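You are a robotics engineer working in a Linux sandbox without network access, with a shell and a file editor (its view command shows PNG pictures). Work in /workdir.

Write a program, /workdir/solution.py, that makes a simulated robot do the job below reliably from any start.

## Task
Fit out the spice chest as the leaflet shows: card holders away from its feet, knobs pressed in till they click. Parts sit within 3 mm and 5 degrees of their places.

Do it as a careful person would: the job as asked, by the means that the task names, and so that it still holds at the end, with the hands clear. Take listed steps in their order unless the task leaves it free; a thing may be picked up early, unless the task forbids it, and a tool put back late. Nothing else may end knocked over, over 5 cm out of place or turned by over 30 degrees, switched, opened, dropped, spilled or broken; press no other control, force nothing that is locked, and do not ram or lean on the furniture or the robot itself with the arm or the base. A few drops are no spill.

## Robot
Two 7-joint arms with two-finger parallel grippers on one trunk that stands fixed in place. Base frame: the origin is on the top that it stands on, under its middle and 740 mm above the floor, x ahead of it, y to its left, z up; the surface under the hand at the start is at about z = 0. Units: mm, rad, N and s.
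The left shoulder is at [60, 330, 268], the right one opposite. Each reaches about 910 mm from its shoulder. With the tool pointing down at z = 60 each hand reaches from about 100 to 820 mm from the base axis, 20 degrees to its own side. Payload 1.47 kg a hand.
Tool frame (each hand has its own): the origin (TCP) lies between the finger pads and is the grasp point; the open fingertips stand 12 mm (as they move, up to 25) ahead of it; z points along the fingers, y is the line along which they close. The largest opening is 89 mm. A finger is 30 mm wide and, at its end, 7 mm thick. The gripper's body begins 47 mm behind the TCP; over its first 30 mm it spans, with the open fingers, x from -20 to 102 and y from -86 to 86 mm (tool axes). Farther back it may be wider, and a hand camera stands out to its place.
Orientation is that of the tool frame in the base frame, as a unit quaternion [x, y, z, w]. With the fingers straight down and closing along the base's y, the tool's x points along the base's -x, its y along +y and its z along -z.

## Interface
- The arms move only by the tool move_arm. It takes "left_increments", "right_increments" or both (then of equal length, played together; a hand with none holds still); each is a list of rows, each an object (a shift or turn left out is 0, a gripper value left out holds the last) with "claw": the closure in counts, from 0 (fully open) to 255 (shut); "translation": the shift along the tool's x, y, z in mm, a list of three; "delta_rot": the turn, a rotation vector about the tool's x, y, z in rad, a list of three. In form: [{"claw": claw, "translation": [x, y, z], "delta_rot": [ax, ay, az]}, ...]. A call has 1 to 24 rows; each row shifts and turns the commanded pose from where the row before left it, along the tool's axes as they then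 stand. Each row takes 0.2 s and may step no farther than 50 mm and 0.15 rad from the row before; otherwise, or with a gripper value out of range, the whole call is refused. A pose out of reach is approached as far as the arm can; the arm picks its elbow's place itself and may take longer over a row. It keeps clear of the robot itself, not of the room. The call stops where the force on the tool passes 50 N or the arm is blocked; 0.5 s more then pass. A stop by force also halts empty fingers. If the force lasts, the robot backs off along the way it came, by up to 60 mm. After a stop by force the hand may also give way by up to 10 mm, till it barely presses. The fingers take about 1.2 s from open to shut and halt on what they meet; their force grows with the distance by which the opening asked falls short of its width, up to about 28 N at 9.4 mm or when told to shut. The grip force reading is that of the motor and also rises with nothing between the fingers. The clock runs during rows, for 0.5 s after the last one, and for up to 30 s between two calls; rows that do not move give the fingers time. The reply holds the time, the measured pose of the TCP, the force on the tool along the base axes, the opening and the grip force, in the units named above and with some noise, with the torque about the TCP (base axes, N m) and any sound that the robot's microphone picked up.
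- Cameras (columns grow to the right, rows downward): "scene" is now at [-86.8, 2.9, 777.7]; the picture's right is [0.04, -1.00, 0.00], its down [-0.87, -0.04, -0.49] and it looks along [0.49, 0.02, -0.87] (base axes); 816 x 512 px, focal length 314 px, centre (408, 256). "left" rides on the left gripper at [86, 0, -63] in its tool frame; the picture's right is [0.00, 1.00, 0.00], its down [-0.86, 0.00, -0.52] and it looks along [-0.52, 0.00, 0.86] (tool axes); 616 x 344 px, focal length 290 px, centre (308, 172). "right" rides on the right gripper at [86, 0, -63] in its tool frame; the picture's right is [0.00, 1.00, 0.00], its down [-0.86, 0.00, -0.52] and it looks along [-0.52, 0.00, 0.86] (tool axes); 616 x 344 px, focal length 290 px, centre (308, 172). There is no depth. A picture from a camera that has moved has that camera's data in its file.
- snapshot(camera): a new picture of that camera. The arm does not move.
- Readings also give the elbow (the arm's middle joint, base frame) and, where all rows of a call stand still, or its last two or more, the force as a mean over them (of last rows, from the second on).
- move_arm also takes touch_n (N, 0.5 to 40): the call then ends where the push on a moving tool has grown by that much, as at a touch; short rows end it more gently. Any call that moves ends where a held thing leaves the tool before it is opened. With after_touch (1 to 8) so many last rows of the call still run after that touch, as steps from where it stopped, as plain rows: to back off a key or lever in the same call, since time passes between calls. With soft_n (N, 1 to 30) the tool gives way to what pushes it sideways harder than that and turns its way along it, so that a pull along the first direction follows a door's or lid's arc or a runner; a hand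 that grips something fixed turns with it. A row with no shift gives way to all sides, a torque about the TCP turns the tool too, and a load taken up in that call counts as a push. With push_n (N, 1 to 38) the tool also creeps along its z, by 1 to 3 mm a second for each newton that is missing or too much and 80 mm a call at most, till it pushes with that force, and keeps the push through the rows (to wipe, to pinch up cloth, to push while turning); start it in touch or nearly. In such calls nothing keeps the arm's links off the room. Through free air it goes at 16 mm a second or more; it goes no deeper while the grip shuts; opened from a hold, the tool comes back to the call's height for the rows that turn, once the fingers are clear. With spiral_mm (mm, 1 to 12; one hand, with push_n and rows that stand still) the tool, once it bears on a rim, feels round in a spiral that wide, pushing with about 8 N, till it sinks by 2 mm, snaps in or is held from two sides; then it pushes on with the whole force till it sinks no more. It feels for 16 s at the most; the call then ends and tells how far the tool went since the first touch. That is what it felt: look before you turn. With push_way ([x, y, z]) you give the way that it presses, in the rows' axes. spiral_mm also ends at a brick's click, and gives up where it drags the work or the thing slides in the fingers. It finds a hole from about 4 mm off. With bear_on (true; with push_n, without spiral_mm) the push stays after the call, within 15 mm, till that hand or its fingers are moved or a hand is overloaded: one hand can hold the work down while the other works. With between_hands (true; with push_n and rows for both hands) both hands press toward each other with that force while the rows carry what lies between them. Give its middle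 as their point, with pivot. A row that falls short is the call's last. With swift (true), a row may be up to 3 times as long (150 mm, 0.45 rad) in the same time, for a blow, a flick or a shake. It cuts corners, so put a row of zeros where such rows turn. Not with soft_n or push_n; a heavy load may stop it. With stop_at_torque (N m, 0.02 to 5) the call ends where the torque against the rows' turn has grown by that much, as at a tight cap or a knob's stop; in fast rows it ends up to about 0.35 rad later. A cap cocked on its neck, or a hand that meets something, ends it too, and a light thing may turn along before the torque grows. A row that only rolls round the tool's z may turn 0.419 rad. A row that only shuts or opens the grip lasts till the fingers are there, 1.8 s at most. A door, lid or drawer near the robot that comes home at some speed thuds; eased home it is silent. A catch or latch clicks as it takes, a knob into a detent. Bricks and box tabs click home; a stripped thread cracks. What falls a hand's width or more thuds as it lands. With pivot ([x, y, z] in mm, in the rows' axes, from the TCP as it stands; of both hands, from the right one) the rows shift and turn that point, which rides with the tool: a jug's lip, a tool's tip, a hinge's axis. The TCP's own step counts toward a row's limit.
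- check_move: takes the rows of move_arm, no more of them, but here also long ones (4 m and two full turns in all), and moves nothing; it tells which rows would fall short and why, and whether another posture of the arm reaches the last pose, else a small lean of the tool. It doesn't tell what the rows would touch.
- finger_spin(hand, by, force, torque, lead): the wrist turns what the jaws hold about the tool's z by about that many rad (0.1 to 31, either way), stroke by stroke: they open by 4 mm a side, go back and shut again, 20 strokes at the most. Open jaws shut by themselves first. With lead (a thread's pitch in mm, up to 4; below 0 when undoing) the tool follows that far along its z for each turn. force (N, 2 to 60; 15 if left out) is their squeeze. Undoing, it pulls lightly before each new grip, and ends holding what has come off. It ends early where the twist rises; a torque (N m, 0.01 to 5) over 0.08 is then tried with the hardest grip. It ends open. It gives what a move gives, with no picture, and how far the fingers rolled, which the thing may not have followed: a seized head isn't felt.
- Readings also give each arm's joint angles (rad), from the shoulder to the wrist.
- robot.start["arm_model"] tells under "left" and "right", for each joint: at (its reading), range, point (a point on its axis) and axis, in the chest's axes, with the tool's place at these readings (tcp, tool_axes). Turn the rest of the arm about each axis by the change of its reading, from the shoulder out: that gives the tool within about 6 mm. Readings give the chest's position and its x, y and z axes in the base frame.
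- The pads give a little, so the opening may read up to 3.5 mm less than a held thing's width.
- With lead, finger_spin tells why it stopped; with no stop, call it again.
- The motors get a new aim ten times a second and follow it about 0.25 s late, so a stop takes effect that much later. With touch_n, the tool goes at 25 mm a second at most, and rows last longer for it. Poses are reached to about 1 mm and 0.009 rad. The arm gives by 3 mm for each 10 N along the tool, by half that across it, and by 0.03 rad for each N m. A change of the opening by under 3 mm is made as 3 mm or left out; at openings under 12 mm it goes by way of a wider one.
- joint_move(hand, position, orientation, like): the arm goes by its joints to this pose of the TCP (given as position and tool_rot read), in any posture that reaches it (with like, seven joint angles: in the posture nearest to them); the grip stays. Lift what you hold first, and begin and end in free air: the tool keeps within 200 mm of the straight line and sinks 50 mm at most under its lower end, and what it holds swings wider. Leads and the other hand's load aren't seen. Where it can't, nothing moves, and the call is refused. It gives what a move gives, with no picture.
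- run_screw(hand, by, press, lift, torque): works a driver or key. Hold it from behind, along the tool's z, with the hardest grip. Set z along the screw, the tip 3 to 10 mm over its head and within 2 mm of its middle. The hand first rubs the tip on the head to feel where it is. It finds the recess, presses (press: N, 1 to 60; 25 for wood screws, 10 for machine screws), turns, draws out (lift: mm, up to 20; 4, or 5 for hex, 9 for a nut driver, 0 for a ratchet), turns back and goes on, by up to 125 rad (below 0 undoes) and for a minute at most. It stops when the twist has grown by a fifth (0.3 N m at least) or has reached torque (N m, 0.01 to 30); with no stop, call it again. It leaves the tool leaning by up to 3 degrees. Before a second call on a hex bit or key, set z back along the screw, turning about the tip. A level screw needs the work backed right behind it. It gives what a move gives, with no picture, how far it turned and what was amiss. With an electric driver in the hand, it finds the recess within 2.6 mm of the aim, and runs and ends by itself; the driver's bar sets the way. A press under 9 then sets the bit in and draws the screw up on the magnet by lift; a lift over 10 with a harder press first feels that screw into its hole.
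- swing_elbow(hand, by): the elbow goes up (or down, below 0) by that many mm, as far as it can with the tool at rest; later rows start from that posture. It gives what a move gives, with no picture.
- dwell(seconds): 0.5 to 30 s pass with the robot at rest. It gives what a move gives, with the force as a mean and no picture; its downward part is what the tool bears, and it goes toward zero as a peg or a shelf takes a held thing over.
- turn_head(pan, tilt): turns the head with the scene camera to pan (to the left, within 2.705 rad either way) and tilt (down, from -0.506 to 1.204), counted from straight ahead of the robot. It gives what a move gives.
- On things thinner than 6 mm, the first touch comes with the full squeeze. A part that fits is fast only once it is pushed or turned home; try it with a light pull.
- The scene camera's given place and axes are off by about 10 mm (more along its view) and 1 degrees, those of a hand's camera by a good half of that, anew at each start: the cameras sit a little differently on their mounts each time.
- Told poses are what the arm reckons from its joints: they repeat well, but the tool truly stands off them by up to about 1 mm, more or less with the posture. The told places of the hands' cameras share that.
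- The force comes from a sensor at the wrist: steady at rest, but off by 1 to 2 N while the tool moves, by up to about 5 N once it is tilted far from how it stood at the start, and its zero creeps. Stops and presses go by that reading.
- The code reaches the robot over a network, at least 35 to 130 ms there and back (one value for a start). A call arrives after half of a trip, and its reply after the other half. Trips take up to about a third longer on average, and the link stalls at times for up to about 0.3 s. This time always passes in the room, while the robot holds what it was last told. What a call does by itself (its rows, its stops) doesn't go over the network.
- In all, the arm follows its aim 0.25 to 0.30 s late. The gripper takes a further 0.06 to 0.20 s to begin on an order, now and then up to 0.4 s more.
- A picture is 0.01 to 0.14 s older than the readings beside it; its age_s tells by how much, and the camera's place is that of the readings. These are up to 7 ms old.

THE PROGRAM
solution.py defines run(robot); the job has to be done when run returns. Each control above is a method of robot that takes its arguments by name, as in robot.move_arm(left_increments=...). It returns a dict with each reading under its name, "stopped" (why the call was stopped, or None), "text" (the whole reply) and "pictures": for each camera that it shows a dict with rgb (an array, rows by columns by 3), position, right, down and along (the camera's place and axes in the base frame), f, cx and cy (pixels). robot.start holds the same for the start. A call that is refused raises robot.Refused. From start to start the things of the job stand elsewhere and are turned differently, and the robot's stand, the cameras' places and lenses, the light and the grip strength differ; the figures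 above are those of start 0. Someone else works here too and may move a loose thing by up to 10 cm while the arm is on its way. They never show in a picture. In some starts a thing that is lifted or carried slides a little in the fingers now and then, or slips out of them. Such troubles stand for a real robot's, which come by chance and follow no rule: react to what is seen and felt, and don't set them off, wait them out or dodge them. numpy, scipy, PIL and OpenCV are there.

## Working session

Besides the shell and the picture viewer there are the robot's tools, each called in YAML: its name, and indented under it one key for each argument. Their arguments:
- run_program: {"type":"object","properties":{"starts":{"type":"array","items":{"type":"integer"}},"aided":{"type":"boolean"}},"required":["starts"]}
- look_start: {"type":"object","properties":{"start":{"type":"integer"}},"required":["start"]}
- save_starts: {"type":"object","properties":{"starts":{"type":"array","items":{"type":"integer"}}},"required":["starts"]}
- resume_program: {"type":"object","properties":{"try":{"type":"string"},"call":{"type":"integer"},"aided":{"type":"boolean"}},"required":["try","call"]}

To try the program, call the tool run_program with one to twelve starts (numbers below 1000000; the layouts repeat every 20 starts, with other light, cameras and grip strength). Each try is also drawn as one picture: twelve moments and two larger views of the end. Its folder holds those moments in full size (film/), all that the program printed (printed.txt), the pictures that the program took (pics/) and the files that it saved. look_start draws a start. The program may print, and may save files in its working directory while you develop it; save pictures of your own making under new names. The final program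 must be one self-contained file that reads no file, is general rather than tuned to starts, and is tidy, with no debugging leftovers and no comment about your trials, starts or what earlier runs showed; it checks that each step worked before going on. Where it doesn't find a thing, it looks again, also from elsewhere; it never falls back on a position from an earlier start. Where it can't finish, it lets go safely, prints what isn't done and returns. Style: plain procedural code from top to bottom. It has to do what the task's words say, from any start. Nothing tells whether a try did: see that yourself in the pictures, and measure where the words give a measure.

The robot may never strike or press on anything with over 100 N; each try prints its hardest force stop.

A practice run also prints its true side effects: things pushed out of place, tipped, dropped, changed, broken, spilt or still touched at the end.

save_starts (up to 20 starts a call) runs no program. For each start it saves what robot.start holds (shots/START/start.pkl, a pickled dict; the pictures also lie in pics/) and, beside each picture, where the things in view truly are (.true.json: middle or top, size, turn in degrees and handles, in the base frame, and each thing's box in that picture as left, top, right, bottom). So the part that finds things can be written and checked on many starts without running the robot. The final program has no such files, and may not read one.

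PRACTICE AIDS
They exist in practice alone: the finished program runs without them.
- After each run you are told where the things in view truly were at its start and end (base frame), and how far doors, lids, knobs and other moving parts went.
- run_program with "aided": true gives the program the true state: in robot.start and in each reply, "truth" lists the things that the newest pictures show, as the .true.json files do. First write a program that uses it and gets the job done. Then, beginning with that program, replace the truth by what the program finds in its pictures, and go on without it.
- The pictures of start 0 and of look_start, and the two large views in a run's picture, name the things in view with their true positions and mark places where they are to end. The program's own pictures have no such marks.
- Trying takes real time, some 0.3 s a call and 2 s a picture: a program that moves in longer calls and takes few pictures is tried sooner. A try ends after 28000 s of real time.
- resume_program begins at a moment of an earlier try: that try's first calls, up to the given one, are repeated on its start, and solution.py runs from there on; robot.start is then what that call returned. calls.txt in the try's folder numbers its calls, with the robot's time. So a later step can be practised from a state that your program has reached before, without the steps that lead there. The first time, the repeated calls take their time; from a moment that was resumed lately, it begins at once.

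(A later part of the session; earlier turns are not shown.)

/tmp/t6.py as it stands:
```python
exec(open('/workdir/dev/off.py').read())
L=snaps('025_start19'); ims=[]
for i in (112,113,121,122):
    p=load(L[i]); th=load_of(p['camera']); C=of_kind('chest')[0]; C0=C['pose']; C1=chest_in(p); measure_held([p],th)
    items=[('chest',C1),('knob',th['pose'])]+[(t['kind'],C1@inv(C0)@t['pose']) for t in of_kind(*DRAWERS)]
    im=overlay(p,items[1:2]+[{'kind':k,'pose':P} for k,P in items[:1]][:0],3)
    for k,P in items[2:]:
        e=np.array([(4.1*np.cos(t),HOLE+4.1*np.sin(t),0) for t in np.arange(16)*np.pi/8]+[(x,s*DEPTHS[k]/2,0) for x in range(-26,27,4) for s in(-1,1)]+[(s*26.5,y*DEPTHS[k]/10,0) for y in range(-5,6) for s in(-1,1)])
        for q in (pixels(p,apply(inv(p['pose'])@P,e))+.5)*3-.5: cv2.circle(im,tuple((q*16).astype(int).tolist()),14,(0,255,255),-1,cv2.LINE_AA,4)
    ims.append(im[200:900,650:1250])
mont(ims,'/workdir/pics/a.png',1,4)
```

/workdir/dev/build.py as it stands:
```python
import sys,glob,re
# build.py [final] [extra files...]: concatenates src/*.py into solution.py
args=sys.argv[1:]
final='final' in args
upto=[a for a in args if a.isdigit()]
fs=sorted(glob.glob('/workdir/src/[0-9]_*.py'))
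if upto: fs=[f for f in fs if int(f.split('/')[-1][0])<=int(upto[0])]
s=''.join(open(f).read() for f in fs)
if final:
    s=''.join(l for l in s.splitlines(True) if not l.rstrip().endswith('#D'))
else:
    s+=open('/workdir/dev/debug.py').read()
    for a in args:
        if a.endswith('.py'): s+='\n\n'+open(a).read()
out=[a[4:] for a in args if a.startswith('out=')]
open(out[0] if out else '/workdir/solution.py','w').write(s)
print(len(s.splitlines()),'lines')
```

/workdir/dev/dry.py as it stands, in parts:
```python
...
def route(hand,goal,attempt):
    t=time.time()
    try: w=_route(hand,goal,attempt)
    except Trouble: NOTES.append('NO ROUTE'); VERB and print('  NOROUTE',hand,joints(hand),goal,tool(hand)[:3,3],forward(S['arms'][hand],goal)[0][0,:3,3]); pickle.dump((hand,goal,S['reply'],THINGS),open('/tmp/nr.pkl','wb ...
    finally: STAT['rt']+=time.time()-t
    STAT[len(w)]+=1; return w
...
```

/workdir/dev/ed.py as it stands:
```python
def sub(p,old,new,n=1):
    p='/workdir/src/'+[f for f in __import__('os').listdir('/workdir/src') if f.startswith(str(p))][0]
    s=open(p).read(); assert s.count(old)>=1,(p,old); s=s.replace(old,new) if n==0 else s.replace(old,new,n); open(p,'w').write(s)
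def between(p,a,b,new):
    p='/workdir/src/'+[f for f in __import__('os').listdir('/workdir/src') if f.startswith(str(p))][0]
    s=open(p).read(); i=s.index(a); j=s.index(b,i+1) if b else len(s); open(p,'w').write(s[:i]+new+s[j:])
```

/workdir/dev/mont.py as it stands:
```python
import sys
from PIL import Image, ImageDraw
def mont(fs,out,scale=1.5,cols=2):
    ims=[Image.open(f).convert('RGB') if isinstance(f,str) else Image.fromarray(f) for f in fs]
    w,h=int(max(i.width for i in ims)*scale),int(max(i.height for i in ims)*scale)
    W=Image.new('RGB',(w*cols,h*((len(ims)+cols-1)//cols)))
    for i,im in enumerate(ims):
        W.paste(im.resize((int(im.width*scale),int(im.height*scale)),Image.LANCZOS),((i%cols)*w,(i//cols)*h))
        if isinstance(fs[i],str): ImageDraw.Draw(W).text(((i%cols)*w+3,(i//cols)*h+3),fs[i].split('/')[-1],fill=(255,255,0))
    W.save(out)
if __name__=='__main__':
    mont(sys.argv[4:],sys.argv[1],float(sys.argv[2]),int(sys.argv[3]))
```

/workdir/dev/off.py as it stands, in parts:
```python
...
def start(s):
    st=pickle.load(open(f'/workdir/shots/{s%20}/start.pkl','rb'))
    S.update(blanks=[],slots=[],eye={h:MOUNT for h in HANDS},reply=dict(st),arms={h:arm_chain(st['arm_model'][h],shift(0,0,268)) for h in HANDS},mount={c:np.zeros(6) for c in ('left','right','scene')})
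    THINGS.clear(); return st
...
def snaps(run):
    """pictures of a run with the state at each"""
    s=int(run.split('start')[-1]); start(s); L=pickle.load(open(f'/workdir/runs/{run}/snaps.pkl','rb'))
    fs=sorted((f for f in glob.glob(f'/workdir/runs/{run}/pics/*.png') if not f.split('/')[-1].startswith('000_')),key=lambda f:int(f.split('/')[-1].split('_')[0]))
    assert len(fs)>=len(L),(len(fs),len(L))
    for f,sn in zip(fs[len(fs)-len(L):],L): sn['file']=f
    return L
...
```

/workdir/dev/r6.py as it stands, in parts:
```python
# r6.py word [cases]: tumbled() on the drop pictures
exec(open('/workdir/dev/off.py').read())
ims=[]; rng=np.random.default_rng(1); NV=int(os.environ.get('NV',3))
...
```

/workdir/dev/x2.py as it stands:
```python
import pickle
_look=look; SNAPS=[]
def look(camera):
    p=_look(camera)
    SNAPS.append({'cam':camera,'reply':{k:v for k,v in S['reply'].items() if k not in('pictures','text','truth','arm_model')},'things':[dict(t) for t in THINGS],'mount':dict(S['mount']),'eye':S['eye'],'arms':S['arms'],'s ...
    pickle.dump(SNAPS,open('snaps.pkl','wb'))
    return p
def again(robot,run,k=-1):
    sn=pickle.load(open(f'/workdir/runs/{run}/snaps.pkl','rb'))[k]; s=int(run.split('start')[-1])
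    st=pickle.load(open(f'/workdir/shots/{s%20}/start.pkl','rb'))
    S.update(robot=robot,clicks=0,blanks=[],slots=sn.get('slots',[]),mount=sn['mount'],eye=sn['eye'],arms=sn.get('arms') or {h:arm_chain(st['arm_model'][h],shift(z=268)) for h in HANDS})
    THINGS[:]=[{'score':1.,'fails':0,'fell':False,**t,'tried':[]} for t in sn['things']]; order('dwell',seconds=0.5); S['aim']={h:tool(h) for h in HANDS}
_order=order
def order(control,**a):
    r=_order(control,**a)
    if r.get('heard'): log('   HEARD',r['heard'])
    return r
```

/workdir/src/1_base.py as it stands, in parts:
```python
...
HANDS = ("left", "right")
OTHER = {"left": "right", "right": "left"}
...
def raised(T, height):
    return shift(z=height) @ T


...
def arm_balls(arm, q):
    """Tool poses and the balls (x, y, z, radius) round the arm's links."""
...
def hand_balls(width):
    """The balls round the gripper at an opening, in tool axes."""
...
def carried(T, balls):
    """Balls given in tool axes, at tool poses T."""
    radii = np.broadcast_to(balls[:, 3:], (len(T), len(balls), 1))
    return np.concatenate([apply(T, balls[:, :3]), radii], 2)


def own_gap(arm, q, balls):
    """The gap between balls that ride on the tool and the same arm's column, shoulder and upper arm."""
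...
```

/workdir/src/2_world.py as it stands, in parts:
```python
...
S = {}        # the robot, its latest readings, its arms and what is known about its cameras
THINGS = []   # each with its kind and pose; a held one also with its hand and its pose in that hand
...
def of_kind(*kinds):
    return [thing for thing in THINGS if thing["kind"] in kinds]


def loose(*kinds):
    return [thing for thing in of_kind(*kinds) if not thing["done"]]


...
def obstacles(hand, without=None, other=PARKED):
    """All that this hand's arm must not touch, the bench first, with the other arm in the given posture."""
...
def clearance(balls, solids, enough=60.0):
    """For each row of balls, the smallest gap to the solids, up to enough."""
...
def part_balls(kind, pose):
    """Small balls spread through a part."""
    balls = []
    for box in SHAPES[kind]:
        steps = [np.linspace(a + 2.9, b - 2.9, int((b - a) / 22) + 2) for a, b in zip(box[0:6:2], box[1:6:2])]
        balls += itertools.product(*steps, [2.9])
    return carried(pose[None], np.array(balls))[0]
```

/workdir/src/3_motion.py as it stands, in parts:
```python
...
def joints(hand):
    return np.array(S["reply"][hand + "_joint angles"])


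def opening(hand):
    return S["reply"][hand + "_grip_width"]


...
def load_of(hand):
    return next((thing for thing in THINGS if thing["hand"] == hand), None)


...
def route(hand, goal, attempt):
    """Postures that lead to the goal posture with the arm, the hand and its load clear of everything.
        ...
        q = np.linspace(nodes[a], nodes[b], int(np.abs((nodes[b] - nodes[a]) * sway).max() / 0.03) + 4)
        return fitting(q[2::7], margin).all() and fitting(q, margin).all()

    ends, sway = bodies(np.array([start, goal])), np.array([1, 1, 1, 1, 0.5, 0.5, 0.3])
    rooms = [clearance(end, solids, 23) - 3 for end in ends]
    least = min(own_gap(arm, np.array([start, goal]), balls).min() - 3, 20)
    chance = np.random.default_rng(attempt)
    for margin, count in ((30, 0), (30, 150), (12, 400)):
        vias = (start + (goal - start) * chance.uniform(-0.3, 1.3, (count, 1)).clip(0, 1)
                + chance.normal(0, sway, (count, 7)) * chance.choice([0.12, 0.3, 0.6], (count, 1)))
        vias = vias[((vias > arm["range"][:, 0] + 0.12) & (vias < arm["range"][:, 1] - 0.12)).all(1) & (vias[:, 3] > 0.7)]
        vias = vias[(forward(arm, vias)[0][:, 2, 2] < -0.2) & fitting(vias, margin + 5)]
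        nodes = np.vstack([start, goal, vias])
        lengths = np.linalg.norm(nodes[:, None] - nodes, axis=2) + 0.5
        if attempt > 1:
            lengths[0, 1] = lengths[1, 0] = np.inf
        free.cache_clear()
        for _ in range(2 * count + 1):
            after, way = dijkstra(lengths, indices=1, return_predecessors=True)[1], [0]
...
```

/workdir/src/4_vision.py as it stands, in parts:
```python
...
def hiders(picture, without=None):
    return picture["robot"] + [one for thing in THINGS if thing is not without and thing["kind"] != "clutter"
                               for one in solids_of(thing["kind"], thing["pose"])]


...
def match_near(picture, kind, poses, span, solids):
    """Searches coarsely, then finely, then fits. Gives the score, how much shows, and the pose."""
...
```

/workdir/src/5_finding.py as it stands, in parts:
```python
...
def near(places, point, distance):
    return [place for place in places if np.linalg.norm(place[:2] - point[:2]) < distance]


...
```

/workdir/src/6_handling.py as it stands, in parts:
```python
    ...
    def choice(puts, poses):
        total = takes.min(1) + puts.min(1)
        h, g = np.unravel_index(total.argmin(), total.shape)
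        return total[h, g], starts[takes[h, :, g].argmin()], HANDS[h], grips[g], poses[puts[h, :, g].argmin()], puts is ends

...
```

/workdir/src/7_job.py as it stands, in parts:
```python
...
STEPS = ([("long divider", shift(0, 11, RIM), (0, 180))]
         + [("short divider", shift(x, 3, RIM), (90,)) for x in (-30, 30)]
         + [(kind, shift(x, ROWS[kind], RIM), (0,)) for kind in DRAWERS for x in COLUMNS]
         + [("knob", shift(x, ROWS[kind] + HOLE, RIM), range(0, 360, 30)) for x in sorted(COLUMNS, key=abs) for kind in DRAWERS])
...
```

```bash
cd /workdir && cat > /tmp/e9.py <<'EOF'
exec(open('/workdir/dev/ed.py').read())
sub(3,'''        vias = (start + (goal - start) * chance.uniform(-0.3, 1.3, (count, 1)).clip(0, 1)
                + chance.normal(0, sway, (count, 7)) * chance.choice([0.12, 0.3, 0.6], (count, 1)))
''','''        shares = np.repeat(chance.uniform(-0.3, 1.3, (count, 2)).clip(0, 1), (4, 3), axis=1)
        vias = start + (goal - start) * shares + chance.normal(0, sway, (count, 7)) * chance.choice([0.12, 0.3, 0.6], (count, 1))
''')
EOF
python3 /tmp/e9.py; python3 dev/dry.py -v 9 2>&1 | grep -B3 -A3 "NOROUTE\|calls" | head -40
```

```text
   before grip knob 0.90 1.00 [0. 0. 0.] 0.00
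   table at -5.00 [0. 0. 0.]
   gripped 19.00 [0. 0. 0.]
  NOROUTE right [ 2.35 -0.47  0.01  2.91 -0.79  1.35  2.53] [ 1.18  0.71 -0.    1.29 -0.44  1.13 -1.51] [  63.97 -106.75  141.73] [388.24 250.81 155.14]
Trying again: no free way for the arm.
TROUBLE no free way for the arm
  NOROUTE right [ 2.35 -0.48  0.01  2.91 -0.79  1.36  2.52] [ 0.75  0.12  0.    2.33  0.93  1.25 -2.44] [  63.97 -106.77  144.72] [211.98  43.08 144.74]
   put down at -5.00
inspect knob -> knob 0.90 [165.67 -43.19   6.85] [-0.97  0.    0.24] -16
PLAN knob right True 1.14 [165.67 -43.19   6.85] [-0.97  0.    0.24] -> [403.29 246.8   80.  ] [0. 0. 1.] lean 38 width 19.00
--
   seated [0. 0. 0.] 19.00 short 2.50
   touch -4.00 True
DONE knob
9 -135 51s 567 calls {'rt': 26, 2: 106, 3: 17, 4: 1} lL0 sL0 sL0 dR1 dR0 dL*5 dR0 sR5 sL4 sL*5 sR0 kL1 kR*13 kR1 kR4 kR1 kL*7 kL1 kL*7 kL1 kR1 {'knob shown 0.00': 5, 'NO ROUTE': 2, 'knob shown 0.30': 1}
```

```bash
cd /workdir && cat > /tmp/nr.py <<'EOF'
exec(open('/workdir/dev/off.py').read())
start(9)
hand,goal,S['reply'],T=pickle.load(open('/tmp/nr.pkl','rb')); THINGS[:]=T
goal=np.array([1.18,0.71,0,1.29,-0.44,1.13,-1.51])
arm=S['arms'][hand]; st=joints(hand); solids=obstacles(hand,other=joints(OTHER[hand]))
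load=load_of(hand); balls=np.vstack([hand_balls(opening(hand)),part_balls(load['kind'],load['held'])])
def rep(q):
    T,l=arm_balls(arm,q); c=carried(T,balls)
    for k in range(len(q)):
        g=[clearance(c[k:k+1],[s],200)[0] for s in solids]; gl=[clearance(l[k:k+1],[s],200)[0] for s in solids]
        print(q[k],T[k,:3,3],'hand %.0f (%d) links %.0f (%d) own %.0f'%(min(g),np.argmin(g),min(gl),np.argmin(gl),own_gap(arm,q[k:k+1],balls)[0]))
rep(np.linspace(st,goal,15))
print(len(solids)); 
g2=goal.copy(); g2[4:]=st[4:]; rep(np.linspace(st,g2,15))
EOF
python3 /tmp/nr.py
```

```text
[ 2.35 -0.48  0.01  2.91 -0.79  1.36  2.52] [  63.97 -106.77  144.72] hand 26 (1) links 40 (3) own 105
[ 2.27 -0.39  0.01  2.79 -0.77  1.35  2.23] [ 54.04 -82.83 154.28] hand 1 (1) links 28 (1) own 136
[ 2.18 -0.31  0.01  2.68 -0.74  1.33  1.94] [ 47.98 -55.36 162.38] hand -29 (1) links -9 (1) own 169
[ 2.1  -0.22  0.01  2.56 -0.72  1.31  1.66] [ 46.47 -24.98 169.02] hand -57 (1) links -47 (1) own 203
[ 2.02 -0.14  0.01  2.45 -0.69  1.3   1.37] [ 50.06   7.54 174.19] hand -62 (1) links -68 (1) own 241
[ 1.93 -0.05  0.01  2.33 -0.67  1.28  1.08] [ 59.19  41.35 177.91] hand -42 (1) links -66 (1) own 269
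[ 1.85  0.03  0.    2.22 -0.64  1.26  0.79] [ 74.15  75.56 180.2 ] hand -20 (1) links -49 (1) own 299
[ 1.77  0.12  0.    2.1  -0.62  1.25  0.5 ] [ 95.06 109.19 181.11] hand -36 (79) links -60 (1) own 331
[ 1.68  0.2   0.    1.98 -0.59  1.23  0.22] [121.91 141.27 180.68] hand -46 (79) links -47 (1) own 358
[ 1.6   0.29  0.    1.87 -0.57  1.21 -0.07] [154.52 170.81 178.99] hand -46 (79) links -39 (1) own 60
[ 1.51  0.37  0.    1.75 -0.54  1.2  -0.36] [192.55 196.89 176.11] hand -28 (79) links -30 (79) own 60
[ 1.43  0.46  0.    1.64 -0.52  1.18 -0.65] [235.5  218.6  172.12] hand 7 (79) links 5 (79) own 60
[ 1.35  0.54  0.    1.52 -0.49  1.16 -0.93] [282.74 235.16 167.14] hand 54 (5) links 39 (1) own 60
[ 1.26  0.63  0.    1.41 -0.47  1.15 -1.22] [333.53 245.85 161.26] hand 35 (67) links 40 (3) own 60
[ 1.18  0.71  0.    1.29 -0.44  1.13 -1.51] [386.99 250.11 154.61] hand 35 (55) links 40 (3) own 60
107
[ 2.35 -0.48  0.01  2.91 -0.79  1.36  2.52] [  63.97 -106.77  144.72] hand 26 (1) links 40 (3) own 105
[ 2.27 -0.39  0.01  2.79 -0.79  1.36  2.52] [ 58.67 -79.82 158.7 ] hand -4 (1) links 27 (1) own 137
[ 2.18 -0.31  0.01  2.68 -0.79  1.36  2.52] [ 58.   -50.41 170.98] hand -34 (1) links -10 (1) own 169
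[ 2.1  -0.22  0.01  2.56 -0.79  1.36  2.52] [ 62.45 -19.32 181.54] hand -57 (1) links -49 (1) own 201
[ 2.02 -0.14  0.01  2.45 -0.79  1.36  2.52] [ 72.36  12.63 190.34] hand -62 (1) links -68 (1) own 235
[ 1.93 -0.05  0.01  2.33 -0.79  1.36  2.52] [ 87.94  44.55 197.39] hand -47 (1) links -66 (1) own 268
[ 1.85  0.03  0.    2.22 -0.79  1.36  2.52] [109.25  75.49 202.68] hand -10 (1) links -47 (1) own 302
[ 1.77  0.12  0.    2.1  -0.79  1.36  2.52] [136.21 104.53 206.23] hand 13 (79) links -60 (1) own 335
[ 1.68  0.2   0.    1.98 -0.79  1.36  2.52] [168.57 130.74 208.1 ] hand -11 (79) links -47 (1) own 358
[ 1.6   0.29  0.    1.87 -0.79  1.36  2.52] [205.95 153.23 208.31] hand -20 (79) links -39 (1) own 60
[ 1.51  0.37  0.    1.75 -0.79  1.36  2.52] [247.83 171.18 206.95] hand -2 (79) links -17 (80) own 60
[ 1.43  0.46  0.    1.64 -0.79  1.36  2.52] [293.54 183.84 204.08] hand 34 (79) links 13 (80) own 60
[ 1.35  0.54  0.    1.52 -0.79  1.36  2.52] [342.31 190.59 199.79] hand 66 (67) links 39 (1) own 60
[ 1.26  0.63  0.    1.41 -0.79  1.36  2.52] [393.29 190.9  194.19] hand 61 (69) links 40 (3) own 60
[ 1.18  0.71  0.    1.29 -0.79  1.36  2.52] [445.5  184.4  187.39] hand 65 (69) links 40 (3) own 60
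```

```bash
cd /workdir && cat > /tmp/e9.py <<'EOF'
exec(open('/workdir/dev/ed.py').read())
sub(3,'''(count, 2)).clip(0, 1), (4, 3), axis=1)''','''(count, 3)).clip(0, 1), (1, 3, 3), axis=1)''')
EOF
python3 /tmp/e9.py; cat >> /tmp/nr.py <<'EOF'
for a in range(5):
    t=time.time()
    try: print(route(hand,goal,a))
    except Trouble as e: print(e)
    print(time.time()-t)
EOF
python3 /tmp/nr.py | tail -n +32
```

```text
[[ 2.35 -0.48  0.01  2.91 -0.79  1.36  2.52]
 [ 1.72 -0.31 -0.21  3.03 -0.67  1.19  0.79]
 [ 1.27 -0.39 -0.04  2.78 -0.64  1.19 -0.06]
 [ 1.18  0.71  0.    1.29 -0.44  1.13 -1.51]]
1.0646705627441406
[[ 2.35 -0.48  0.01  2.91 -0.79  1.36  2.52]
 [ 1.79 -0.4  -0.14  3.03 -0.73  1.35  2.41]
 [ 1.49 -0.18 -0.28  2.86 -0.7   1.42  2.52]
 [ 1.18  0.71  0.    1.29 -0.44  1.13 -1.51]]
2.1340789794921875
[[ 2.35 -0.48  0.01  2.91 -0.79  1.36  2.52]
 [ 1.15 -0.6  -0.05  3.04 -0.5   1.29 -1.27]
 [ 1.18  0.71  0.    1.29 -0.44  1.13 -1.51]]
2.7348520755767822
[[ 2.35 -0.48  0.01  2.91 -0.79  1.36  2.52]
 [ 2.53 -0.55 -0.09  2.92 -0.88  1.44  2.52]
 [ 0.68 -0.73 -0.13  3.02 -0.57  1.25 -0.37]
 [ 1.18  0.71  0.    1.29 -0.44  1.13 -1.51]]
1.350451946258545
[[ 2.35 -0.48  0.01  2.91 -0.79  1.36  2.52]
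 [ 1.99 -0.21 -0.31  3.02 -0.81  1.39  0.16]
 [ 1.35 -0.61 -0.27  2.9  -0.53  1.2  -0.01]
 [ 1.18  0.71  0.    1.29 -0.44  1.13 -1.51]]
1.6572189331054688
```

```bash
cd /workdir && (python3 dev/dry.py 0 1 2 3 4 5 6 7 8 9 > /tmp/d1.txt 2>&1 & python3 dev/dry.py 10 11 12 13 14 15 16 17 18 19 > /tmp/d2.txt 2>&1; wait; cat /tmp/d1.txt /tmp/d2.txt | sed 's/ l[LR].*{/ {/')
```

```text
0 -135 30s 517 calls {'rt': 4, 2: 99, 3: 13, 4: 1} {'knob shown 0.22': 1, 'knob shown 0.00': 1}
1 -135 25s 496 calls {'rt': 3, 2: 97, 3: 13} {'knob shown 0.00': 1, 'block shown 0.13': 1}
2 0 35s 603 calls {'rt': 4, 2: 120, 3: 12} {'knob shown 0.01': 1}
3 0 31s 530 calls {'rt': 3, 2: 106, 3: 10} {'knob shown 0.00': 1, 'block shown 0.24': 1}
4 -135 23s 458 calls {'rt': 3, 2: 91, 3: 11} {'knob shown 0.00': 3, 'knob shown 0.18': 1}
5 -135 33s 528 calls {'rt': 6, 2: 93, 3: 22, 4: 1} {}
6 -90 35s 585 calls {'rt': 5, 2: 110, 3: 20} {'knob shown 0.00': 3}
7 0 30s 507 calls {'rt': 3, 2: 103, 3: 10} {'block shown 0.22': 1}
8 -135 36s 556 calls {'rt': 5, 2: 105, 3: 16} {'block shown 0.29': 1, 'knob shown 0.03': 1}
9 -135 30s 553 calls {'rt': 7, 2: 97, 3: 21, 4: 3} {'knob shown 0.00': 5, 'block shown 0.27': 2}
10 0 32s 550 calls {'rt': 3, 2: 110, 3: 11} {'unknown knob': 1}
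11 0 33s 584 calls {'rt': 3, 3: 15, 2: 111} {'knob shown 0.00': 1}
12 -135 31s 542 calls {'rt': 4, 2: 105, 3: 14} {'knob shown 0.20': 3, 'knob shown 0.00': 1}
13 -135 21s 446 calls {'rt': 3, 2: 87, 3: 14} {'knob shown 0.00': 1}
14 -135 26s 505 calls {'rt': 3, 2: 100, 3: 11} {'knob shown 0.19': 1}
15 -135 31s 524 calls {'rt': 4, 2: 103, 3: 14} {'knob shown 0.00': 1}
16 0 32s 530 calls {'rt': 4, 2: 101, 3: 14} {'block shown 0.14': 1}
17 0 31s 528 calls {'rt': 3, 2: 103, 3: 13} {'knob shown 0.00': 2}
18 -135 31s 514 calls {'rt': 4, 2: 98, 3: 14} {}
19 -135 31s 560 calls {'rt': 3, 2: 113, 3: 10} {'knob shown 0.00': 5, 'knob shown 0.11': 1}
```

```bash
cd /workdir && cat > /tmp/kp.py <<'EOF'
exec(open('/workdir/dev/off.py').read())
# score of a knob standing in its hole, in the press_home pictures; and at still empty holes
for run in sorted(os.path.basename(d) for d in glob.glob('/workdir/runs/025_*')):
    L=snaps(run); yes=[];no=[]
    for sn in L:
        if sn['cam'] in HANDS and sn['reply'][sn['cam']+'_grip_width']<3:
            p=load(sn); ch=of_kind('chest')[0]['pose']
            ks=[t for t in loose('knob') if abs(t['pose'][2,3]-80)<1]
            if not ks: continue
            t=ks[0]; yes.append(match_near(p,'knob',[raised(t['pose'],1)],4,hiders(p,t))[0])
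            for st in STEPS[9:]:
                P=ch@st[1]
                if not near([k['pose'][:3,3] for k in of_kind('knob')],P[:3,3],10):
                    sc,sh,_=match_near(p,'knob',[raised(P,1)],4,hiders(p))
                    if sh>.8: no.append(sc)
    print(run,np.array(yes),'empty max',np.sort(no)[-3:])
EOF
python3 /tmp/kp.py
```

```text
025_start11 [0.87 0.81 0.81 0.84 0.76 0.81] empty max [0.28 0.3  0.31]
025_start13 [0.81 0.8  0.84 0.78 0.82 0.81] empty max [0.32 0.33 0.38]
025_start14 [0.78 0.84 0.85 0.83 0.86] empty max [0.36 0.37 0.37]
025_start15 [0.8  0.81 0.85 0.85 0.86 0.84] empty max [0.28 0.37 0.39]
025_start16 [0.83 0.81 0.83 0.81 0.81 0.82] empty max [0.33 0.33 0.38]
025_start17 [0.78 0.81 0.81 0.81 0.82 0.82] empty max [0.38 0.38 0.46]
025_start19 [0.82 0.85 0.84 0.78 0.83 0.78] empty max [0.31 0.35 0.4 ]
025_start2 [0.82 0.81 0.83 0.81 0.8  0.79] empty max [0.3  0.31 0.41]
025_start5 [0.78 0.81 0.79 0.82 0.87 0.78] empty max [0.28 0.33 0.42]
025_start7 [0.84 0.85 0.79 0.8  0.82 0.8 ] empty max [0.26 0.27 0.28]
```

```bash
cd /workdir && python3 dev/build.py dev/x2.py
```

```text
1946 lines
```

run_program:
  starts: [34,20,21,23,24,26,28,29,30,32,38]

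```text
start 34: the program ran to its end; ended at 1262 s after 679 calls; force stops 0; side effects: none; picture: runs/026_start34/film.png
truly, at the start (base frame, mm): long divider middle [714.0, 297.0, 43.0], turned -135.0 degrees; short divider middle [622.0, 389.0, 43.0], turned -135.0 degrees; short divider middle [668.0, 343.0, 43.0], turned -135.0 degrees; deep drawer middle [305.0, 55.0, 37.0], turned -132.0 degrees; deep drawer middle [240.0, 142.0, 37.0], turned 150.0 degrees; deep drawer middle [209.0, -102.0, 37.0], turned 148.0 degrees; shallow drawer middle [424.0, -19.0, 37.0], turned -115.0 degrees; shallow drawer middle [415.0, -283.0, 37.0], turned 25.0 degrees; shallow drawer middle [298.0, -60.0, 37.0], turned 75.0 degrees; turned knob middle [254.0, -9.0, 8.0], turned -177.0 degrees; turned knob middle [210.0, 19.0, 8.0], turned 125.0 degrees; turned knob middle [496.0, 73.0, 8.0], turned -27.0 degrees; turned knob middle [340.0, -202.0, 8.0], turned -92.0 degrees; turned knob middle [346.0, -254.0, 8.0], turned 27.0 degrees; turned knob middle [276.0, -147.0, 8.0], turned 30.0 degrees; spice chest middle [451.0, 185.0, 42.0], turned -135.0 degrees
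truly, at the end (base frame, mm): long divider middle [458.0, 178.0, 42.0], turned -135.0 degrees; short divider middle [474.0, 205.0, 42.0], turned -45.0 degrees; short divider middle [431.0, 163.0, 42.0], turned -45.0 degrees; deep drawer middle [392.0, 160.0, 42.0], turned -135.0 degrees; deep drawer middle [477.0, 245.0, 42.0], turned -135.0 degrees; deep drawer middle [434.0, 202.0, 42.0], turned -135.0 degrees; shallow drawer middle [520.0, 202.0, 42.0], turned -135.0 degrees; shallow drawer middle [477.0, 159.0, 42.0], turned -135.0 degrees; shallow drawer middle [434.0, 117.0, 42.0], turned -135.0 degrees; turned knob middle [432.0, 205.0, 86.0], turned 179.0 degrees; turned knob middle [474.0, 162.0, 86.0], turned 60.0 degrees; turned knob middle [496.0, 73.0, 8.0], turned -27.0 degrees; turned knob middle [389.0, 162.0, 86.0], turned 58.0 degrees; turned knob middle [474.0, 248.0, 86.0], turned 152.0 degrees; turned knob middle [517.0, 205.0, 86.0], turned 30.0 degrees
Trying again: no way to handle the knob where it lies.
Trying again: no way to handle the knob where it lies.
Trying again: no way to handle the knob where it lies.
Trying again: no way to handle the knob where it lies.
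Stopped, because no knob could be brought into its place. Not fitted: knob.

start 20: the program ran to its end; ended at 1209 s after 742 calls; force stops 0; side effects: none; picture: runs/026_start20/film.png
truly, at the start (base frame, mm): long divider middle [714.0, 297.0, 43.0], turned -135.0 degrees; short divider middle [622.0, 389.0, 43.0], turned -135.0 degrees; short divider middle [668.0, 343.0, 43.0], turned -135.0 degrees; deep drawer middle [295.0, 290.0, 37.0], turned -136.0 degrees; deep drawer middle [195.0, 184.0, 37.0], turned -120.0 degrees; deep drawer middle [129.0, 52.0, 37.0], turned -106.0 degrees; shallow drawer middle [310.0, -199.0, 37.0], turned -149.0 degrees; shallow drawer middle [294.0, 68.0, 37.0], turned 0.0 degrees; shallow drawer middle [433.0, -13.0, 37.0], turned 65.0 degrees; turned knob middle [541.0, 90.0, 8.0], turned 148.0 degrees; turned knob middle [356.0, -253.0, 8.0], turned -22.0 degrees; turned knob middle [180.0, -125.0, 8.0], turned 42.0 degrees; turned knob middle [465.0, 59.0, 8.0], turned 165.0 degrees; turned knob middle [423.0, -172.0, 8.0], turned -123.0 degrees; turned knob middle [380.0, 33.0, 8.0], turned 55.0 degrees; spice chest middle [451.0, 185.0, 42.0], turned -135.0 degrees
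truly, at the end (base frame, mm): long divider middle [458.0, 178.0, 42.0], turned -135.0 degrees; short divider middle [474.0, 205.0, 42.0], turned -45.0 degrees; short divider middle [431.0, 163.0, 42.0], turned -45.0 degrees; deep drawer middle [392.0, 160.0, 42.0], turned -135.0 degrees; deep drawer middle [476.0, 244.0, 42.0], turned -135.0 degrees; deep drawer middle [434.0, 202.0, 42.0], turned -135.0 degrees; shallow drawer middle [476.0, 159.0, 42.0], turned -135.0 degrees; shallow drawer middle [433.0, 117.0, 42.0], turned -135.0 degrees; shallow drawer middle [519.0, 202.0, 42.0], turned -135.0 degrees; turned knob middle [473.0, 162.0, 86.0], turned 30.0 degrees; turned knob middle [389.0, 163.0, 86.0], turned -174.0 degrees; turned knob middle [431.0, 205.0, 86.0], turned 31.0 degrees; turned knob middle [517.0, 205.0, 86.0], turned 178.0 degrees; turned knob middle [431.0, 120.0, 86.0], turned 25.0 degrees; turned knob middle [474.0, 247.0, 86.0], turned 60.0 degrees
Trying again: the knob slipped out of the fingers.
Trying again: no way to handle the knob where it lies.
Trying again: no way to handle the knob where it lies.
Trying again: no way to handle the knob where it lies.
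The chest is fitted out.

start 21: the program ran to its end; ended at 1114 s after 716 calls; force stops 0; side effects: none; picture: runs/026_start21/film.png
truly, at the start (base frame, mm): long divider middle [714.0, 297.0, 43.0], turned -135.0 degrees; short divider middle [622.0, 389.0, 43.0], turned -135.0 degrees; short divider middle [668.0, 343.0, 43.0], turned -135.0 degrees; deep drawer middle [127.0, -109.0, 37.0], turned -43.0 degrees; deep drawer middle [241.0, 14.0, 37.0], turned 21.0 degrees; deep drawer middle [237.0, -281.0, 37.0], turned -150.0 degrees; shallow drawer middle [333.0, 49.0, 37.0], turned 177.0 degrees; shallow drawer middle [305.0, -40.0, 37.0], turned -132.0 degrees; shallow drawer middle [257.0, 206.0, 37.0], turned -143.0 degrees; turned knob middle [466.0, -12.0, 8.0], turned 2.0 degrees; turned knob middle [403.0, -205.0, 8.0], turned -87.0 degrees; turned knob middle [388.0, -240.0, 8.0], turned 65.0 degrees; turned knob middle [283.0, -111.0, 8.0], turned 160.0 degrees; turned knob middle [473.0, 20.0, 8.0], turned -91.0 degrees; turned knob middle [308.0, -206.0, 8.0], turned -44.0 degrees; spice chest middle [451.0, 185.0, 42.0], turned -135.0 degrees
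truly, at the end (base frame, mm): long divider middle [458.0, 178.0, 42.0], turned -135.0 degrees; short divider middle [474.0, 205.0, 42.0], turned -45.0 degrees; short divider middle [432.0, 163.0, 42.0], turned -45.0 degrees; deep drawer middle [435.0, 202.0, 42.0], turned -135.0 degrees; deep drawer middle [392.0, 160.0, 42.0], turned -135.0 degrees; deep drawer middle [476.0, 245.0, 42.0], turned -135.0 degrees; shallow drawer middle [520.0, 202.0, 42.0], turned -135.0 degrees; shallow drawer middle [477.0, 160.0, 42.0], turned -135.0 degrees; shallow drawer middle [435.0, 117.0, 42.0], turned -135.0 degrees; turned knob middle [474.0, 162.0, 86.0], turned 30.0 degrees; turned knob middle [432.0, 205.0, 86.0], turned 153.0 degrees; turned knob middle [389.0, 162.0, 86.0], turned 58.0 degrees; turned knob middle [432.0, 120.0, 86.0], turned -179.0 degrees; turned knob middle [517.0, 205.0, 86.0], turned 150.0 degrees; turned knob middle [474.0, 247.0, 86.0], turned 29.0 degrees
The chest is fitted out.

start 23: the program ran to its end; ended at 1465 s after 902 calls; force stops 22, the hardest at 62 N; side effects: none; picture: runs/026_start23/film.png
truly, at the start (base frame, mm): long divider middle [135.0, 145.0, 43.0], turned 0.0 degrees; short divider middle [135.0, 15.0, 43.0], turned 0.0 degrees; short divider middle [135.0, 80.0, 43.0], turned 0.0 degrees; deep drawer middle [623.0, 25.0, 37.0], turned 72.0 degrees; deep drawer middle [725.0, 10.0, 37.0], turned -173.0 degrees; deep drawer middle [878.0, 169.0, 37.0], turned 72.0 degrees; shallow drawer middle [299.0, 157.0, 37.0], turned -4.0 degrees; shallow drawer middle [791.0, 218.0, 37.0], turned -94.0 degrees; shallow drawer middle [710.0, 90.0, 37.0], turned -4.0 degrees; turned knob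 middle [609.0, -76.0, 8.0], turned -45.0 degrees; turned knob middle [769.0, 279.0, 8.0], turned -19.0 degrees; turned knob middle [857.0, 58.0, 8.0], turned 54.0 degrees; turned knob middle [579.0, 122.0, 8.0], turned 62.0 degrees; turned knob middle [708.0, -50.0, 8.0], turned 36.0 degrees; turned knob middle [638.0, -40.0, 8.0], turned 173.0 degrees; leaflet middle [352.0, 333.0, 133.0], turned -1.0 degrees
truly, at the end (base frame, mm): long divider middle [400.0, 48.0, 42.0], turned 0.0 degrees; short divider middle [370.0, 40.0, 42.0], turned 90.0 degrees; short divider middle [430.0, 40.0, 42.0], turned 90.0 degrees; deep drawer middle [340.0, 15.0, 42.0], turned 0.0 degrees; deep drawer middle [460.0, 14.0, 42.0], turned 0.0 degrees; deep drawer middle [399.0, 14.0, 42.0], turned 0.0 degrees; shallow drawer middle [340.0, 74.0, 42.0], turned 0.0 degrees; shallow drawer middle [460.0, 74.0, 42.0], turned 0.0 degrees; shallow drawer middle [400.0, 74.0, 42.0], turned 0.0 degrees; turned knob middle [340.0, 70.0, 86.0], turned -135.0 degrees; turned knob middle [460.0, 70.0, 86.0], turned -73.0 degrees; turned knob middle [460.0, 10.0, 86.0], turned -165.0 degrees; turned knob middle [400.0, 70.0, 86.0], turned -164.0 degrees; turned knob middle [399.0, 10.0, 86.0], turned -165.0 degrees; turned knob middle [340.0, 11.0, 86.0], turned -165.0 degrees
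Trying again: no way to handle the knob where it lies.
Trying again: the fingers did not get hold of the knob.
Trying again: the left arm met something.
Trying again: no way to handle the knob where it lies.
Trying again: the left arm met something.
Trying again: the left arm met something.
Trying again: the right arm met something.
The chest is fitted out.

start 24: the program ran to its end; ended at 1181 s after 756 calls; force stops 0; side effects: none; picture: runs/026_start24/film.png
truly, at the start (base frame, mm): long divider middle [714.0, 297.0, 43.0], turned -135.0 degrees; short divider middle [622.0, 389.0, 43.0], turned -135.0 degrees; short divider middle [668.0, 343.0, 43.0], turned -135.0 degrees; deep drawer middle [236.0, 37.0, 37.0], turned 92.0 degrees; deep drawer middle [407.0, -255.0, 37.0], turned 117.0 degrees; deep drawer middle [153.0, -132.0, 37.0], turned 50.0 degrees; shallow drawer middle [393.0, 6.0, 37.0], turned -113.0 degrees; shallow drawer middle [321.0, 76.0, 37.0], turned -42.0 degrees; shallow drawer middle [267.0, 261.0, 37.0], turned -58.0 degrees; turned knob middle [317.0, -251.0, 8.0], turned 27.0 degrees; turned knob middle [192.0, -19.0, 8.0], turned 52.0 degrees; turned knob middle [478.0, -145.0, 8.0], turned -121.0 degrees; turned knob middle [268.0, -179.0, 8.0], turned -29.0 degrees; turned knob middle [290.0, -126.0, 8.0], turned -57.0 degrees; turned knob middle [237.0, -63.0, 8.0], turned 121.0 degrees; spice chest middle [451.0, 185.0, 42.0], turned -135.0 degrees
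truly, at the end (base frame, mm): long divider middle [458.0, 178.0, 42.0], turned -135.0 degrees; short divider middle [474.0, 205.0, 42.0], turned -45.0 degrees; short divider middle [431.0, 162.0, 42.0], turned -45.0 degrees; deep drawer middle [477.0, 245.0, 42.0], turned -135.0 degrees; deep drawer middle [434.0, 202.0, 42.0], turned -135.0 degrees; deep drawer middle [392.0, 160.0, 42.0], turned -135.0 degrees; shallow drawer middle [434.0, 117.0, 42.0], turned -135.0 degrees; shallow drawer middle [477.0, 160.0, 42.0], turned -135.0 degrees; shallow drawer middle [519.0, 201.0, 42.0], turned -135.0 degrees; turned knob middle [474.0, 247.0, 86.0], turned 150.0 degrees; turned knob middle [474.0, 163.0, 86.0], turned 149.0 degrees; turned knob middle [389.0, 163.0, 86.0], turned 150.0 degrees; turned knob middle [431.0, 204.0, 86.0], turned 30.0 degrees; turned knob middle [431.0, 120.0, 86.0], turned 119.0 degrees; turned knob middle [516.0, 204.0, 86.0], turned 32.0 degrees
The chest is fitted out.

start 26: the program ran to its end; ended at 16 s after 10 calls; force stops 0; side effects: none; picture: runs/026_start26/film.png
truly, at the start (base frame, mm): long divider middle [345.0, 565.0, 43.0], turned -90.0 degrees; deep drawer middle [289.0, 107.0, 37.0], turned -88.0 degrees; deep drawer middle [92.0, 107.0, 37.0], turned -68.0 degrees; deep drawer middle [144.0, -179.0, 37.0], turned -131.0 degrees; shallow drawer middle [388.0, 357.0, 37.0], turned 94.0 degrees; shallow drawer middle [218.0, 25.0, 37.0], turned -73.0 degrees; shallow drawer middle [420.0, -162.0, 37.0], turned -132.0 degrees; turned knob middle [416.0, -17.0, 25.0], turned -74.0 degrees; turned knob middle [113.0, 200.0, 8.0], turned 115.0 degrees; turned knob middle [386.0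, 106.0, 8.0], turned 148.0 degrees; turned knob middle [436.0, -81.0, 8.0], turned -67.0 degrees; turned knob middle [505.0, 52.0, 8.0], turned -22.0 degrees; turned knob middle [355.0, 168.0, 8.0], turned 64.0 degrees; leaflet middle [537.0, 357.0, 133.0], turned -91.0 degrees; grain filler tin middle [570.0, -280.0, 45.0], turned -66.0 degrees; spice chest middle [238.0, 300.0, 42.0], turned -90.0 degrees
truly, at the end (base frame, mm): long divider middle [345.0, 565.0, 43.0], turned -90.0 degrees; short divider middle [215.0, 565.0, 43.0], turned -90.0 degrees; short divider middle [280.0, 565.0, 43.0], turned -90.0 degrees; deep drawer middle [289.0, 107.0, 37.0], turned -88.0 degrees; deep drawer middle [92.0, 107.0, 37.0], turned -68.0 degrees; deep drawer middle [144.0, -179.0, 37.0], turned -131.0 degrees; shallow drawer middle [388.0, 357.0, 37.0], turned 94.0 degrees; shallow drawer middle [218.0, 25.0, 37.0], turned -73.0 degrees; shallow drawer middle [420.0, -162.0, 37.0], turned -132.0 degrees; turned knob middle [416.0, -17.0, 25.0], turned -74.0 degrees; turned knob middle [113.0, 200.0, 8.0], turned 115.0 degrees; turned knob middle [386.0, 106.0, 8.0], turned 148.0 degrees; turned knob middle [436.0, -81.0, 8.0], turned -67.0 degrees; turned knob middle [505.0, 52.0, 8.0], turned -22.0 degrees; turned knob middle [355.0, 168.0, 8.0], turned 64.0 degrees
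Stopped, because no chest in sight. Not fitted: long divider, short divider, short divider, deep drawer, deep drawer, deep drawer, shallow drawer, shallow drawer, shallow drawer, knob, knob, knob, knob, knob, knob.

start 28: the program ran to its end; ended at 1112 s after 704 calls; force stops 0; side effects: none; picture: runs/026_start28/film.png
truly, at the start (base frame, mm): long divider middle [679.0, 332.0, 43.0], turned -135.0 degrees; short divider middle [587.0, 424.0, 43.0], turned -135.0 degrees; short divider middle [633.0, 378.0, 43.0], turned -135.0 degrees; deep drawer middle [208.0, 240.0, 37.0], turned 85.0 degrees; deep drawer middle [188.0, 30.0, 37.0], turned -27.0 degrees; deep drawer middle [108.0, -135.0, 37.0], turned -150.0 degrees; shallow drawer middle [466.0, 43.0, 37.0], turned 47.0 degrees; shallow drawer middle [295.0, 55.0, 37.0], turned 71.0 degrees; shallow drawer middle [125.0, 95.0, 37.0], turned 146.0 degrees; turned knob middle [367.0, -162.0, 8.0], turned -87.0 degrees; turned knob middle [236.0, -75.0, 8.0], turned -85.0 degrees; turned knob middle [419.0, -162.0, 9.0], turned 71.0 degrees; turned knob middle [386.0, -199.0, 8.0], turned -137.0 degrees; turned knob middle [334.0, -219.0, 8.0], turned -156.0 degrees; turned knob middle [261.0, -191.0, 8.0], turned -105.0 degrees; leaflet middle [651.0, 30.0, 133.0], turned -136.0 degrees
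truly, at the end (base frame, mm): long divider middle [423.0, 214.0, 42.0], turned -135.0 degrees; short divider middle [439.0, 241.0, 42.0], turned -45.0 degrees; short divider middle [397.0, 198.0, 42.0], turned -45.0 degrees; deep drawer middle [399.0, 238.0, 42.0], turned -135.0 degrees; deep drawer middle [357.0, 196.0, 42.0], turned -135.0 degrees; deep drawer middle [442.0, 280.0, 42.0], turned -135.0 degrees; shallow drawer middle [400.0, 153.0, 42.0], turned -135.0 degrees; shallow drawer middle [442.0, 196.0, 42.0], turned -135.0 degrees; shallow drawer middle [484.0, 238.0, 42.0], turned -135.0 degrees; turned knob middle [397.0, 241.0, 86.0], turned 151.0 degrees; turned knob middle [481.0, 241.0, 86.0], turned 60.0 degrees; turned knob middle [397.0, 156.0, 86.0], turned 151.0 degrees; turned knob middle [354.0, 199.0, 86.0], turned -178.0 degrees; turned knob middle [439.0, 283.0, 86.0], turned 180.0 degrees; turned knob middle [439.0, 199.0, 86.0], turned 151.0 degrees
The chest is fitted out.

start 29: the program ran to its end; ended at 1235 s after 795 calls; force stops 0; side effects: none; picture: runs/026_start29/film.png
truly, at the start (base frame, mm): long divider middle [643.0, 297.0, 43.0], turned -135.0 degrees; short divider middle [551.0, 389.0, 43.0], turned -135.0 degrees; short divider middle [597.0, 343.0, 43.0], turned -135.0 degrees; deep drawer middle [209.0, 236.0, 37.0], turned -77.0 degrees; deep drawer middle [182.0, 116.0, 37.0], turned 5.0 degrees; deep drawer middle [110.0, -206.0, 37.0], turned -45.0 degrees; shallow drawer middle [498.0, 122.0, 37.0], turned -31.0 degrees; shallow drawer middle [120.0, -2.0, 37.0], turned 17.0 degrees; shallow drawer middle [407.0, -293.0, 37.0], turned 156.0 degrees; turned knob middle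 [292.0, 0.0, 8.0], turned -136.0 degrees; turned knob middle [331.0, 52.0, 8.0], turned 176.0 degrees; turned knob middle [84.0, -101.0, 8.0], turned -164.0 degrees; turned knob middle [172.0, -45.0, 8.0], turned -16.0 degrees; turned knob middle [338.0, -170.0, 8.0], turned -172.0 degrees; turned knob middle [447.0, 80.0, 8.0], turned 37.0 degrees; leaflet middle [629.0, 21.0, 133.0], turned -136.0 degrees
truly, at the end (base frame, mm): long divider middle [387.0, 179.0, 42.0], turned -135.0 degrees; short divider middle [403.0, 205.0, 42.0], turned -45.0 degrees; short divider middle [361.0, 163.0, 42.0], turned -45.0 degrees; deep drawer middle [364.0, 202.0, 42.0], turned -135.0 degrees; deep drawer middle [321.0, 161.0, 42.0], turned -135.0 degrees; deep drawer middle [406.0, 245.0, 42.0], turned -135.0 degrees; shallow drawer middle [449.0, 203.0, 42.0], turned -135.0 degrees; shallow drawer middle [406.0, 160.0, 42.0], turned -135.0 degrees; shallow drawer middle [364.0, 117.0, 42.0], turned -135.0 degrees; turned knob middle [361.0, 205.0, 86.0], turned -148.0 degrees; turned knob middle [318.0, 163.0, 86.0], turned -148.0 degrees; turned knob middle [403.0, 163.0, 86.0], turned 61.0 degrees; turned knob middle [446.0, 205.0, 86.0], turned -147.0 degrees; turned knob middle [403.0, 247.0, 86.0], turned -180.0 degrees; turned knob middle [361.0, 120.0, 86.0], turned 90.0 degrees
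Trying again: the knob slipped out of the fingers.
Trying again: the knob has slid too far in the fingers.
The chest is fitted out.

start 30: the program ran to its end; ended at 851 s after 485 calls; force stops 0; side effects: none; picture: runs/026_start30/film.png
truly, at the start (base frame, mm): long divider middle [135.0, 145.0, 43.0], turned 0.0 degrees; short divider middle [135.0, 15.0, 43.0], turned 0.0 degrees; short divider middle [135.0, 80.0, 43.0], turned 0.0 degrees; deep drawer middle [497.0, -134.0, 37.0], turned 77.0 degrees; deep drawer middle [689.0, -83.0, 37.0], turned -22.0 degrees; deep drawer middle [791.0, -50.0, 37.0], turned -18.0 degrees; shallow drawer middle [765.0, 320.0, 37.0], turned 17.0 degrees; shallow drawer middle [725.0, 102.0, 37.0], turned -107.0 degrees; shallow drawer middle [815.0, 96.0, 37.0], turned -87.0 degrees; turned knob middle [668.0, 113.0, 8.0], turned 142.0 degrees; turned knob middle [672.0, 256.0, 8.0], turned 57.0 degrees; turned knob middle [356.0, 153.0, 8.0], turned 175.0 degrees; turned knob middle [614.0, 5.0, 8.0], turned 18.0 degrees; turned knob middle [589.0, 155.0, 8.0], turned 104.0 degrees; leaflet middle [360.0, 316.0, 133.0], turned 0.0 degrees; spice chest middle [400.0, 38.0, 42.0], turned 0.0 degrees
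truly, at the end (base frame, mm): long divider middle [132.0, 181.0, 18.0], turned 0.0 degrees; short divider middle [135.0, 15.0, 43.0], turned 0.0 degrees; short divider middle [135.0, 80.0, 43.0], turned 0.0 degrees; deep drawer middle [497.0, -134.0, 37.0], turned 77.0 degrees; deep drawer middle [689.0, -83.0, 37.0], turned -22.0 degrees; deep drawer middle [791.0, -50.0, 37.0], turned -18.0 degrees; shallow drawer middle [765.0, 320.0, 37.0], turned 17.0 degrees; shallow drawer middle [725.0, 102.0, 37.0], turned -107.0 degrees; shallow drawer middle [815.0, 96.0, 37.0], turned -87.0 degrees; turned knob middle [668.0, 113.0, 8.0], turned 142.0 degrees; turned knob middle [672.0, 256.0, 8.0], turned 57.0 degrees; turned knob middle [356.0, 153.0, 8.0], turned 175.0 degrees; turned knob middle [614.0, 5.0, 8.0], turned 18.0 degrees; turned knob middle [589.0, 155.0, 8.0], turned 104.0 degrees
Trying again: the long divider does not go in.
Trying again: the long divider does not go in.
Trying again: no way to handle the long divider where it lies.
Trying again: no way to handle the long divider where it lies.
Trying again: no way to handle the long divider where it lies.
Trying again: no way to handle the long divider where it lies.
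Trying again: no way to handle the long divider where it lies.
Trying again: no way to handle the long divider where it lies.
Trying again: no way to handle the long divider where it lies.
Trying again: no way to handle the long divider where it lies.
Trying again: no way to handle the long divider where it lies.
Trying again: no way to handle the long divider where it lies.
Trying again: no way to handle the long divider where it lies.
Trying again: no way to handle the long divider where it lies.
Stopped, because no long divider could be brought into its place. Not fitted: long divider, short divider, short divider, deep drawer, deep drawer, deep drawer, shallow drawer, shallow drawer, shallow drawer, knob, knob, knob, knob, knob, knob.

start 32: the program ran to its end; ended at 1114 s after 719 calls; force stops 0; side effects: none; picture: runs/026_start32/film.png
truly, at the start (base frame, mm): long divider middle [714.0, 297.0, 43.0], turned -135.0 degrees; short divider middle [622.0, 389.0, 43.0], turned -135.0 degrees; short divider middle [668.0, 343.0, 43.0], turned -135.0 degrees; deep drawer middle [302.0, 99.0, 37.0], turned -127.0 degrees; deep drawer middle [502.0, 43.0, 37.0], turned -145.0 degrees; deep drawer middle [390.0, -224.0, 37.0], turned -61.0 degrees; shallow drawer middle [268.0, 287.0, 37.0], turned -170.0 degrees; shallow drawer middle [101.0, -98.0, 37.0], turned -21.0 degrees; shallow drawer middle [313.0, -20.0, 37.0], turned -131.0 degrees; turned knob middle [424.0, 34.0, 8.0], turned 53.0 degrees; turned knob middle [299.0, -199.0, 8.0], turned 166.0 degrees; turned knob middle [189.0, 55.0, 8.0], turned 127.0 degrees; turned knob middle [177.0, -20.0, 8.0], turned -98.0 degrees; turned knob middle [359.0, 39.0, 8.0],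 turned -101.0 degrees; turned knob middle [233.0, 117.0, 8.0], turned 10.0 degrees; spice chest middle [451.0, 185.0, 42.0], turned -135.0 degrees
truly, at the end (base frame, mm): long divider middle [458.0, 178.0, 42.0], turned -135.0 degrees; short divider middle [474.0, 205.0, 42.0], turned -45.0 degrees; short divider middle [432.0, 163.0, 42.0], turned -45.0 degrees; deep drawer middle [477.0, 245.0, 42.0], turned -135.0 degrees; deep drawer middle [434.0, 202.0, 42.0], turned -135.0 degrees; deep drawer middle [392.0, 160.0, 42.0], turned -135.0 degrees; shallow drawer middle [519.0, 202.0, 42.0], turned -135.0 degrees; shallow drawer middle [435.0, 118.0, 42.0], turned -135.0 degrees; shallow drawer middle [477.0, 160.0, 42.0], turned -135.0 degrees; turned knob middle [474.0, 163.0, 86.0], turned 118.0 degrees; turned knob middle [517.0, 205.0, 86.0], turned 179.0 degrees; turned knob middle [390.0, 162.0, 86.0], turned 120.0 degrees; turned knob middle [431.0, 205.0, 86.0], turned 57.0 degrees; turned knob middle [432.0, 121.0, 86.0], turned 119.0 degrees; turned knob middle [474.0, 248.0, 86.0], turned 30.0 degrees
Trying again: the shallow drawer is no longer where it was.
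Trying again: the fingers did not get hold of the knob.
The chest is fitted out.

start 38: the program ran to its end; ended at 1210 s after 731 calls; force stops 0; side effects: none; picture: runs/026_start38/film.png
truly, at the start (base frame, mm): long divider middle [714.0, 297.0, 43.0], turned -135.0 degrees; short divider middle [622.0, 389.0, 43.0], turned -135.0 degrees; short divider middle [668.0, 343.0, 43.0], turned -135.0 degrees; deep drawer middle [199.0, 43.0, 37.0], turned -144.0 degrees; deep drawer middle [321.0, 68.0, 37.0], turned 161.0 degrees; deep drawer middle [154.0, -32.0, 37.0], turned -123.0 degrees; shallow drawer middle [305.0, -37.0, 37.0], turned -59.0 degrees; shallow drawer middle [434.0, -224.0, 37.0], turned -31.0 degrees; shallow drawer middle [243.0, -102.0, 37.0], turned -51.0 degrees; turned knob middle [300.0, -247.0, 8.0], turned -136.0 degrees; turned knob middle [250.0, 109.0, 8.0], turned -101.0 degrees; turned knob middle [280.0, 167.0, 8.0], turned -145.0 degrees; turned knob middle [591.0, 169.0, 8.0], turned 5.0 degrees; turned knob middle [556.0, 117.0, 8.0], turned 149.0 degrees; turned knob middle [142.0, -148.0, 8.0], turned -156.0 degrees; spice chest middle [451.0, 185.0, 42.0], turned -135.0 degrees
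truly, at the end (base frame, mm): long divider middle [458.0, 178.0, 42.0], turned -135.0 degrees; short divider middle [473.0, 205.0, 42.0], turned -45.0 degrees; short divider middle [431.0, 163.0, 42.0], turned -45.0 degrees; deep drawer middle [476.0, 245.0, 42.0], turned -135.0 degrees; deep drawer middle [434.0, 202.0, 42.0], turned -135.0 degrees; deep drawer middle [391.0, 160.0, 42.0], turned -135.0 degrees; shallow drawer middle [519.0, 202.0, 42.0], turned -135.0 degrees; shallow drawer middle [434.0, 117.0, 42.0], turned -135.0 degrees; shallow drawer middle [477.0, 159.0, 42.0], turned -135.0 degrees; turned knob middle [473.0, 247.0, 86.0], turned 61.0 degrees; turned knob middle [474.0, 162.0, 86.0], turned 30.0 degrees; turned knob middle [389.0, 163.0, 86.0], turned 149.0 degrees; turned knob middle [431.0, 120.0, 86.0], turned 121.0 degrees; turned knob middle [516.0, 205.0, 86.0], turned 34.0 degrees; turned knob middle [431.0, 205.0, 86.0], turned 59.0 degrees
Trying again: the deep drawer is no longer where it was.
The chest is fitted out.
```

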